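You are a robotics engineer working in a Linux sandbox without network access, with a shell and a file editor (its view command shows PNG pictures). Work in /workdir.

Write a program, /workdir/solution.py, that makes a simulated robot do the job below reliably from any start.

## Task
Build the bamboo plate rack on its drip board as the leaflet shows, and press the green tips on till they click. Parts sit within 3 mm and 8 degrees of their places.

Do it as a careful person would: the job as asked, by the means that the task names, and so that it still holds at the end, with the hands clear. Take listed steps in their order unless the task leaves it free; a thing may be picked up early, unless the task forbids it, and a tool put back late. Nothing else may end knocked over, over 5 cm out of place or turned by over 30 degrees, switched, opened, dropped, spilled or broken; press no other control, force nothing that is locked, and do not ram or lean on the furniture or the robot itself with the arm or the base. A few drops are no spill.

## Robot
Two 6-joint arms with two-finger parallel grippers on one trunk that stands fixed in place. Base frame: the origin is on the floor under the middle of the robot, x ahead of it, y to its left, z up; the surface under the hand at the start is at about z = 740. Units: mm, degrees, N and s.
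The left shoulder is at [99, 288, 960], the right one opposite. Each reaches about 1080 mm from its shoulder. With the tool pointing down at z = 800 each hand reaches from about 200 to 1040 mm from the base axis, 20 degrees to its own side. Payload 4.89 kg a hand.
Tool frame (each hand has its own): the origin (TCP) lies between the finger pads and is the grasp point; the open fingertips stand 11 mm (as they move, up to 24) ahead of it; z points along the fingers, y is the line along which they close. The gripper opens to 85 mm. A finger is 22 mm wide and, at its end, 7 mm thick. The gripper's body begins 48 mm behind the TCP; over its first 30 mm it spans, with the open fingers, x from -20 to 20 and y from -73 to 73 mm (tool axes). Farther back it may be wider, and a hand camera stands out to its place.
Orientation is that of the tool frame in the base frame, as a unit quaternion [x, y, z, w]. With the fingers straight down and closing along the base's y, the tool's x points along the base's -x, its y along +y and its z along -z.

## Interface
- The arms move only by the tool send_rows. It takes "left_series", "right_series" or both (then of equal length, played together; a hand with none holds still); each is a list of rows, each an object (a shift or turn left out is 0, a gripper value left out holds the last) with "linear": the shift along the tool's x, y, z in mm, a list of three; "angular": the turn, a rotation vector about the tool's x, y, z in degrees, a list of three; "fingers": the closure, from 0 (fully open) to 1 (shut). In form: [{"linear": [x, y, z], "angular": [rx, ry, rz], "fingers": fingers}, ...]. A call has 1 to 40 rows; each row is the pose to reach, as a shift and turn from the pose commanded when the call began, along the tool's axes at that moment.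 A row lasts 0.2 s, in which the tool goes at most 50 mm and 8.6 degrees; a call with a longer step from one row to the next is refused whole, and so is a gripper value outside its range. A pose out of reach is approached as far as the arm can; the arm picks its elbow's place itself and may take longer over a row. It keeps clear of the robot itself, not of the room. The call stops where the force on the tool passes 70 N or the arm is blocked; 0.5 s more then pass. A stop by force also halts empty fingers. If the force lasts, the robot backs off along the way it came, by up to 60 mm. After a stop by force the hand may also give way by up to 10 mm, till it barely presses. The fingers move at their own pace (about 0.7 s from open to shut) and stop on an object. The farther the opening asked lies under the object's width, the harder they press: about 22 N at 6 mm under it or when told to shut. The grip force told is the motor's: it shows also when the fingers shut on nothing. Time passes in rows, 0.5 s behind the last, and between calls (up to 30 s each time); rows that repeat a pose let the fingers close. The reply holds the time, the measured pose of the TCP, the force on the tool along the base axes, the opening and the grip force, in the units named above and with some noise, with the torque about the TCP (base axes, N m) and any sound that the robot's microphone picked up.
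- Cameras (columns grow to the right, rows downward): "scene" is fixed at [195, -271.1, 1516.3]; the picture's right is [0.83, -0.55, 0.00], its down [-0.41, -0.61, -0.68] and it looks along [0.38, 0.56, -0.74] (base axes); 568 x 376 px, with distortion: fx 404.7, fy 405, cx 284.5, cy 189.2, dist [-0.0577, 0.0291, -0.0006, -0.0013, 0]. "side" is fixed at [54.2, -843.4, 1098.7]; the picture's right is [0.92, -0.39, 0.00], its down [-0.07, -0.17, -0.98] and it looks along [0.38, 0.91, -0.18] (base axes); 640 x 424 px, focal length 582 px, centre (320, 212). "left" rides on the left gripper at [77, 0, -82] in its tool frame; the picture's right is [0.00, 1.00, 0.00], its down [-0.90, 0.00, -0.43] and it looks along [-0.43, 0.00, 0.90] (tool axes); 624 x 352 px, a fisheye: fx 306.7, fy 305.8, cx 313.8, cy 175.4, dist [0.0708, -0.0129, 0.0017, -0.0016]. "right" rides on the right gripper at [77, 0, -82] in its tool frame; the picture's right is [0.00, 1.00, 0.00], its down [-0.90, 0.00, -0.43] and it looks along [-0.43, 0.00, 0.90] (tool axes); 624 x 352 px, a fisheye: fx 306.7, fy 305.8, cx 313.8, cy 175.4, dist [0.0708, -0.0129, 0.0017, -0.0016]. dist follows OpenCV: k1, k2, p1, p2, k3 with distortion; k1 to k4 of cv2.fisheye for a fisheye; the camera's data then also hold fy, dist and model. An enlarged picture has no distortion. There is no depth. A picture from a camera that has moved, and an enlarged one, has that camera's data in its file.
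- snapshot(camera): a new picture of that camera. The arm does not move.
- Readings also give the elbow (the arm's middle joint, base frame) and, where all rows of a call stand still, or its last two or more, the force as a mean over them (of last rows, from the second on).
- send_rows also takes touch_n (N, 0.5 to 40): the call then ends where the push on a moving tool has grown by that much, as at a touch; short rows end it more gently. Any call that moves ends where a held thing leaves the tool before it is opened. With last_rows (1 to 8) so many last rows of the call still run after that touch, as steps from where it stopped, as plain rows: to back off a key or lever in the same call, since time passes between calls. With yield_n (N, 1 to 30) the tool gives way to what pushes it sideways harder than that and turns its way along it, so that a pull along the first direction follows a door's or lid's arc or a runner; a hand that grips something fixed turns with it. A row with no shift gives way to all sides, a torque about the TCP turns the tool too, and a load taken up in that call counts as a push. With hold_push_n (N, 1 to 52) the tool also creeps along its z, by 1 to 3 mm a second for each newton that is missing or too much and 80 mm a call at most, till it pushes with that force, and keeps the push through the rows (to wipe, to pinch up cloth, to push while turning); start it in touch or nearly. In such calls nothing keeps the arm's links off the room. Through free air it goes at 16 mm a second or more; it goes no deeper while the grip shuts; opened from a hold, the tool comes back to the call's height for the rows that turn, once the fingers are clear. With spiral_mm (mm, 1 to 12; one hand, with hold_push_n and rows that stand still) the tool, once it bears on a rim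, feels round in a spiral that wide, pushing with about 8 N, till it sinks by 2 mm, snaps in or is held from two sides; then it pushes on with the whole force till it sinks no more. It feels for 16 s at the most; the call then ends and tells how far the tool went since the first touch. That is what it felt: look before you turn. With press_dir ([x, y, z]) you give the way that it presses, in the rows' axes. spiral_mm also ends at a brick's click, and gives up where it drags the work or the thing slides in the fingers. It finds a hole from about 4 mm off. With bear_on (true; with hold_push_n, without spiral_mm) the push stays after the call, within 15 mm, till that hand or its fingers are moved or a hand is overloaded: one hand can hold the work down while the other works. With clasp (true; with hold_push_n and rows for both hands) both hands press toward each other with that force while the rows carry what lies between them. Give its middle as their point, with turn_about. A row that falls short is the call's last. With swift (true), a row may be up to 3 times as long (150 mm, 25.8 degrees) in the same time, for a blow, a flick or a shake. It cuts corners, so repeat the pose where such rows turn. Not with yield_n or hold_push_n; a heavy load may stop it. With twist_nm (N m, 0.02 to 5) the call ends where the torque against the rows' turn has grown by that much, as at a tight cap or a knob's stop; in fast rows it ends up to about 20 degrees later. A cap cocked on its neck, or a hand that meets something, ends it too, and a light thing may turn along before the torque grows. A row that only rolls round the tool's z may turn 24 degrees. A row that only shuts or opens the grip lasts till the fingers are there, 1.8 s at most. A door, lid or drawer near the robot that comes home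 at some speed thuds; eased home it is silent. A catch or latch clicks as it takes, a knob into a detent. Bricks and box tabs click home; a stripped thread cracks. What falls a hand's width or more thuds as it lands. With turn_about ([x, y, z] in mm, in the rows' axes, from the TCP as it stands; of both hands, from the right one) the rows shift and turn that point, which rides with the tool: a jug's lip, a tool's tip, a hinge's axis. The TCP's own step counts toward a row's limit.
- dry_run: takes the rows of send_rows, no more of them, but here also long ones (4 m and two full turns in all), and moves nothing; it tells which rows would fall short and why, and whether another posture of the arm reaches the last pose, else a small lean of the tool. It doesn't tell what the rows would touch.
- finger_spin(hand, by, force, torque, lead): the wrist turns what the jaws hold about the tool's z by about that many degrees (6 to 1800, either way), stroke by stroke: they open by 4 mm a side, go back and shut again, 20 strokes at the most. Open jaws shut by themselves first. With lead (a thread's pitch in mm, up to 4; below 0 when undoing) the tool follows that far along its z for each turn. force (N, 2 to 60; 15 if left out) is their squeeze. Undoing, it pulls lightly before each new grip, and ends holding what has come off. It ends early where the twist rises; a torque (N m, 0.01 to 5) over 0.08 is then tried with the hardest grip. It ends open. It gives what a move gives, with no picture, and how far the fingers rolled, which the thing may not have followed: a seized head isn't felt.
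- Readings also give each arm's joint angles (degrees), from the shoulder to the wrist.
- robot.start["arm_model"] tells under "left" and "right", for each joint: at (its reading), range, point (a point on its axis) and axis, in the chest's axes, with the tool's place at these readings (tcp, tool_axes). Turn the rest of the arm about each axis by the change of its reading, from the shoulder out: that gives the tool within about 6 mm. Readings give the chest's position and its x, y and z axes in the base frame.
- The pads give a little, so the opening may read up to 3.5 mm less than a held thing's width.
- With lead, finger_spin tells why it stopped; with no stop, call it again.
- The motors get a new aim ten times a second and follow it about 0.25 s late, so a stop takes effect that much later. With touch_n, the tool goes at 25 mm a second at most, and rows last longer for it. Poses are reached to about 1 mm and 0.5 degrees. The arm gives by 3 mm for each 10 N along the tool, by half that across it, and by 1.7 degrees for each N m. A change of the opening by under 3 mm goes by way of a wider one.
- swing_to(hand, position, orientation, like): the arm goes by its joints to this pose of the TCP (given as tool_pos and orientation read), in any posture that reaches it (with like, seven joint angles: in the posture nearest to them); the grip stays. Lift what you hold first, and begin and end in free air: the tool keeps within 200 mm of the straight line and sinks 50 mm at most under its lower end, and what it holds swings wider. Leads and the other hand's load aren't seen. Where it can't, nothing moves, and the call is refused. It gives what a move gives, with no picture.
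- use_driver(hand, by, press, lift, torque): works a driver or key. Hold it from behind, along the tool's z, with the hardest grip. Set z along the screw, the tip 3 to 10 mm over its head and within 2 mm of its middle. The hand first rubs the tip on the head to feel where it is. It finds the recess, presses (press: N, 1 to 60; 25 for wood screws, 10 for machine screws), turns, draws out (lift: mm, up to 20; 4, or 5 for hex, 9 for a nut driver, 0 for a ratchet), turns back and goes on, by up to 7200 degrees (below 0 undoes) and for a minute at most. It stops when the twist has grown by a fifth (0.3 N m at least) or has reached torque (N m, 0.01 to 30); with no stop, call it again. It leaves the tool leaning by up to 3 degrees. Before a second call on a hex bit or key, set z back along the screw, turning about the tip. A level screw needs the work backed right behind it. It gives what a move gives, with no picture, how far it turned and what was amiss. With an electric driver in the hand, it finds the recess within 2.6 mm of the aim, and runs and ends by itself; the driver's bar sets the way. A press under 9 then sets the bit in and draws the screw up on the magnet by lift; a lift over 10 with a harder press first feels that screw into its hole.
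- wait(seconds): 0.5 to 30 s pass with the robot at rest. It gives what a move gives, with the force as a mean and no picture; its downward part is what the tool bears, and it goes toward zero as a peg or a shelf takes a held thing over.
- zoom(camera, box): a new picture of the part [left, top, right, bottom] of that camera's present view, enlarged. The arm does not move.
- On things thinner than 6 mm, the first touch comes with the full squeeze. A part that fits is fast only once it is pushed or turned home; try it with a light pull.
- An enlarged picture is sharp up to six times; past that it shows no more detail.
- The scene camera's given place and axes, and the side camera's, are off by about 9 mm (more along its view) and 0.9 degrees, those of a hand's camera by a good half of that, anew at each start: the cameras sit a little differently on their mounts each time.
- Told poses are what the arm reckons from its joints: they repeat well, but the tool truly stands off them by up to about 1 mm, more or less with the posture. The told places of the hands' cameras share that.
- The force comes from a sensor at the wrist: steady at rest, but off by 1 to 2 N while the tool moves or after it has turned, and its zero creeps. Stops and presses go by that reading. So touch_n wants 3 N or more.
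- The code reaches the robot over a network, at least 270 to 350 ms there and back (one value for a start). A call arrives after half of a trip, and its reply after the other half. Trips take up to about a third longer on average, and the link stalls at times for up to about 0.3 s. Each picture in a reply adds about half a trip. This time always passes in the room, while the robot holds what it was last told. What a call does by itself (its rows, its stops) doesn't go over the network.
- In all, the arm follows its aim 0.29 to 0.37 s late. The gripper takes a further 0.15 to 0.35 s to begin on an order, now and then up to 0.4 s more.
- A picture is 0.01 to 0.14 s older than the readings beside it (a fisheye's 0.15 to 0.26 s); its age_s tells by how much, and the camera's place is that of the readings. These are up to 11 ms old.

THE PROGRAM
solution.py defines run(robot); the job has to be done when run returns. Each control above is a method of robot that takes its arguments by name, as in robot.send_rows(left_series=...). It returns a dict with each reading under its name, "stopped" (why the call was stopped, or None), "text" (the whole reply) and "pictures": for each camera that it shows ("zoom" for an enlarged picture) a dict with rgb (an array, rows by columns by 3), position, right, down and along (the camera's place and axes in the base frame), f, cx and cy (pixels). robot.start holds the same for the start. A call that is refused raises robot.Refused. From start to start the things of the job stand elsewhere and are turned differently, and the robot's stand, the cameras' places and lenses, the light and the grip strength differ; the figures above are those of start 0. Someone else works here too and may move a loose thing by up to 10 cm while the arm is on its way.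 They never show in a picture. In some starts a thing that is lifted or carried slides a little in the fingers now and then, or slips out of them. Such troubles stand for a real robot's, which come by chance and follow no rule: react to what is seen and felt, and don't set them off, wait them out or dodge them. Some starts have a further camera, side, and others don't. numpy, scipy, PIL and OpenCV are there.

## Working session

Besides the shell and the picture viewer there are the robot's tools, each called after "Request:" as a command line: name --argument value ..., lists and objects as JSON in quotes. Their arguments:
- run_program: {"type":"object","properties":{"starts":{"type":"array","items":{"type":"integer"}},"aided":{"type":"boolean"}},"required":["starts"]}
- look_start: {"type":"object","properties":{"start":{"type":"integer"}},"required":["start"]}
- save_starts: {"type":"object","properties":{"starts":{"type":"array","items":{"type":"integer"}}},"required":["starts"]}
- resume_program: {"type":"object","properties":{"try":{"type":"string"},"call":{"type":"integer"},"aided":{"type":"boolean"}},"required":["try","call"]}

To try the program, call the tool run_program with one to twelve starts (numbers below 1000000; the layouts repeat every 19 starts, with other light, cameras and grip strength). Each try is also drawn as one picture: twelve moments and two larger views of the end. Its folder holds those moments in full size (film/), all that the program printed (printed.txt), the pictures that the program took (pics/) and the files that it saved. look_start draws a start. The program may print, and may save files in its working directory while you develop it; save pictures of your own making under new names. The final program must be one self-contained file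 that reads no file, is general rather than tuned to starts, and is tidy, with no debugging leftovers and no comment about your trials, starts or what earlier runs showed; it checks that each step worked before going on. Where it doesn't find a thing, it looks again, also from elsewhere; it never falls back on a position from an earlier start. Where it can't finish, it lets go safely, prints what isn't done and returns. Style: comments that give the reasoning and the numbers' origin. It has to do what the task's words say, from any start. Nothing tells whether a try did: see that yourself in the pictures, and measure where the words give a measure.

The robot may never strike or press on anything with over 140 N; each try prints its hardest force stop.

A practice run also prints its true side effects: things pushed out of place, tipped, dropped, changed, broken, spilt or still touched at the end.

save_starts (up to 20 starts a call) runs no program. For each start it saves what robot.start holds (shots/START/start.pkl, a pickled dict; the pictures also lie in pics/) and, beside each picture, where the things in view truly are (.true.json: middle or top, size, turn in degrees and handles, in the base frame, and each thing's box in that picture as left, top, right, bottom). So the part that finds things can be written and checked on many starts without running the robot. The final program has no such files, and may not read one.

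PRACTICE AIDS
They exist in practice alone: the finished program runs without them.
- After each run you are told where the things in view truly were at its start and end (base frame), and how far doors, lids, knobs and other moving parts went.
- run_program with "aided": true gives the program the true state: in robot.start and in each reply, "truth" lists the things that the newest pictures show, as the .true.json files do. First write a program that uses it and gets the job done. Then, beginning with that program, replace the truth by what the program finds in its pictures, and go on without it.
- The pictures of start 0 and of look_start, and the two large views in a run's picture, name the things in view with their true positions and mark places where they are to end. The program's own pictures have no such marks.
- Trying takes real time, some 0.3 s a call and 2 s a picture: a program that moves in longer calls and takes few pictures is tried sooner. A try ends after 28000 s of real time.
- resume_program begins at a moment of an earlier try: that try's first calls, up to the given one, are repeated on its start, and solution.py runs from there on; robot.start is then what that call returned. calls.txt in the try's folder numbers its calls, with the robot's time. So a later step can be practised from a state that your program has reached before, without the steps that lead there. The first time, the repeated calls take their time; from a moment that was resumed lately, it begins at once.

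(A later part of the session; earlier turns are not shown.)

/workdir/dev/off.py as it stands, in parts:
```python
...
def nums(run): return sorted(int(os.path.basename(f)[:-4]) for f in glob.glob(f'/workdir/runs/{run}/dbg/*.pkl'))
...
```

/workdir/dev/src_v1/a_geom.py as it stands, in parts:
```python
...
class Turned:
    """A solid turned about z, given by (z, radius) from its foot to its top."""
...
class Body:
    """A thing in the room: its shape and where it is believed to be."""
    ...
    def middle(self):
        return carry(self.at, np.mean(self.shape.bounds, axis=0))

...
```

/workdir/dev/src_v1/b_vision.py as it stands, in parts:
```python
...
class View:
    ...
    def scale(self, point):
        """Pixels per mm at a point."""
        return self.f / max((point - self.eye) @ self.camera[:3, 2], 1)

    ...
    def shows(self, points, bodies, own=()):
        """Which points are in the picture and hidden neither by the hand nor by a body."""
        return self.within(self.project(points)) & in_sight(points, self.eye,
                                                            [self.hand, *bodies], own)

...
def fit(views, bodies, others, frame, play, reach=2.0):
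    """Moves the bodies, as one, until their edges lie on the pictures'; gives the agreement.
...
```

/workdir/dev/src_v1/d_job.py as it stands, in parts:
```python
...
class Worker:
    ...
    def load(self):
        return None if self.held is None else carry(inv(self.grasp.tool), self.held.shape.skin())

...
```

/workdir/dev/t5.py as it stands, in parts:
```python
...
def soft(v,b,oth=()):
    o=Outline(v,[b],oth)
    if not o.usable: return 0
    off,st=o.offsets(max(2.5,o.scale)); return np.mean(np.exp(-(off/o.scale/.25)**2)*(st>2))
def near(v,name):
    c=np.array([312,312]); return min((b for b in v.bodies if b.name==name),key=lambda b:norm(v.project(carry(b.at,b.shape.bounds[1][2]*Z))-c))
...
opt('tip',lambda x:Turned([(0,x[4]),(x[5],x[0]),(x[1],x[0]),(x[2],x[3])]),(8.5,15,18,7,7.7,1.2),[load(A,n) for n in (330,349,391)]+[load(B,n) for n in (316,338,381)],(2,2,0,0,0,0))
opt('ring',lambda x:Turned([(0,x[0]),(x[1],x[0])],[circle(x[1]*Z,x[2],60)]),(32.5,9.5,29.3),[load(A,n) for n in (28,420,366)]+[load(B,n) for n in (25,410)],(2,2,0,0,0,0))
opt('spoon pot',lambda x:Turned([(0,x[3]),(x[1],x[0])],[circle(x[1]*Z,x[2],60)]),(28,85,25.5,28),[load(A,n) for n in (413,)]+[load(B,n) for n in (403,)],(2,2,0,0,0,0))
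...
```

View /workdir/dev/t.png

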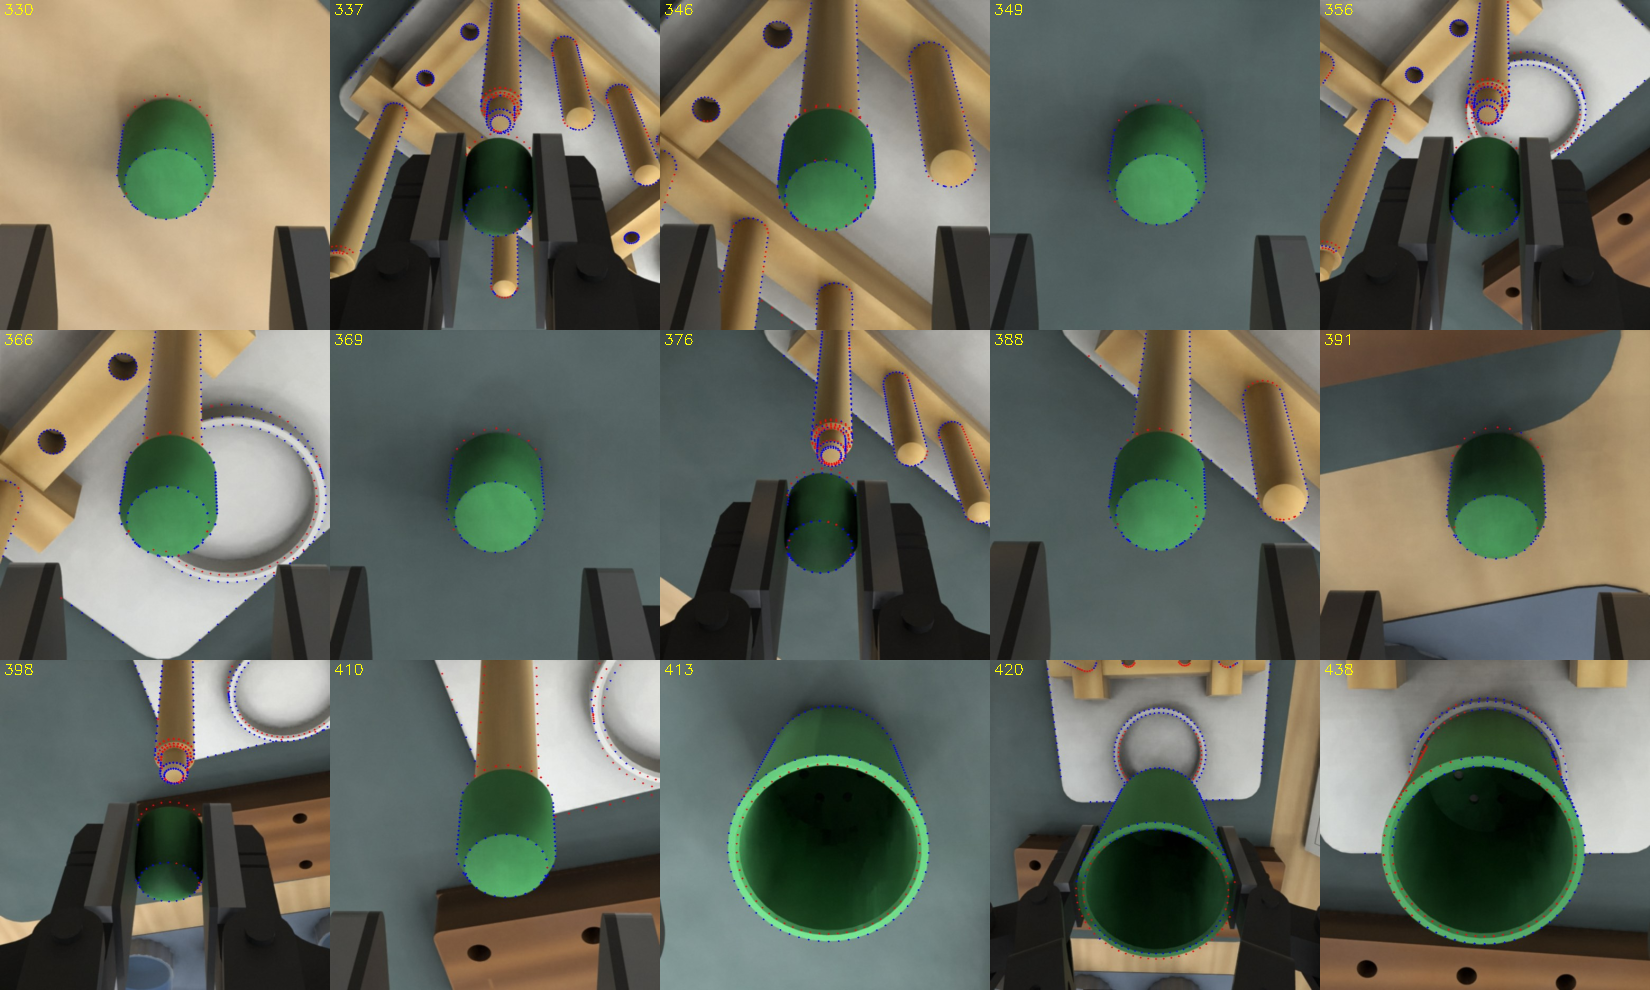

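```bash
cd /workdir && sed -i 's/(28,420,366)/(356,420,366)/; s/(25,410)/(410,)/; s/^opt(.tip.*$//' dev/t5.py && cat >> dev/t5.py <<'E'
for run,ns in ((A,(330,349,369,391)),(B,(316,338,360,381))):
  M=load(run,ns[0]).mount; W=[load(run,n,M) for n in nums(run)[1:14]]
  for n in ns:
    v=load(run,n); b0=near(v,'tip'); o=[]
    for prof in ([(0,8.5),(13,8.5),(16,7)],[(0,8.5),(13,8.5),(16.4,7)],[(0,8.5),(13.5,8.5),(17,7)]):
        b=Body('tip',Turned(prof),b0.at.copy()); U=[w for w in W if w.scale(b.middle)>1.5 and w.shows(b.middle[None],[]).all()]
        r=fit([v]+U,[b],[],b.at,(2,2,2,0,0,0),1); o+=[round(soft(v,b),2),round(b.at[2,3]-v.d['table'],1)]
    print(n,len(U),*o)
E
python3 dev/t5.py
```

```text
ring start -0.3441988789624031
ring [32.5  9.5 29.3] -0.3441988789624031
spoon pot start -0.631409425987586
spoon pot [28.  84.4 24.9 28. ] -0.7237980902769586
330 0 0.88 0.5 0.92 0.1 0.91 -0.5
349 3 0.91 1.0 0.97 0.6 0.91 -0.1
369 5 0.92 0.9 0.97 0.6 0.91 0.1
391 0 0.87 1.1 0.95 0.7 0.87 0.1
316 6 0.89 0.7 0.94 0.3 0.91 -0.3
338 6 0.81 0.1 0.88 -0.3 0.86 -0.8
360 5 0.49 0.2 0.87 0.1 0.85 -0.4
381 3 0.91 1.0 0.95 0.5 0.9 -0.1
```

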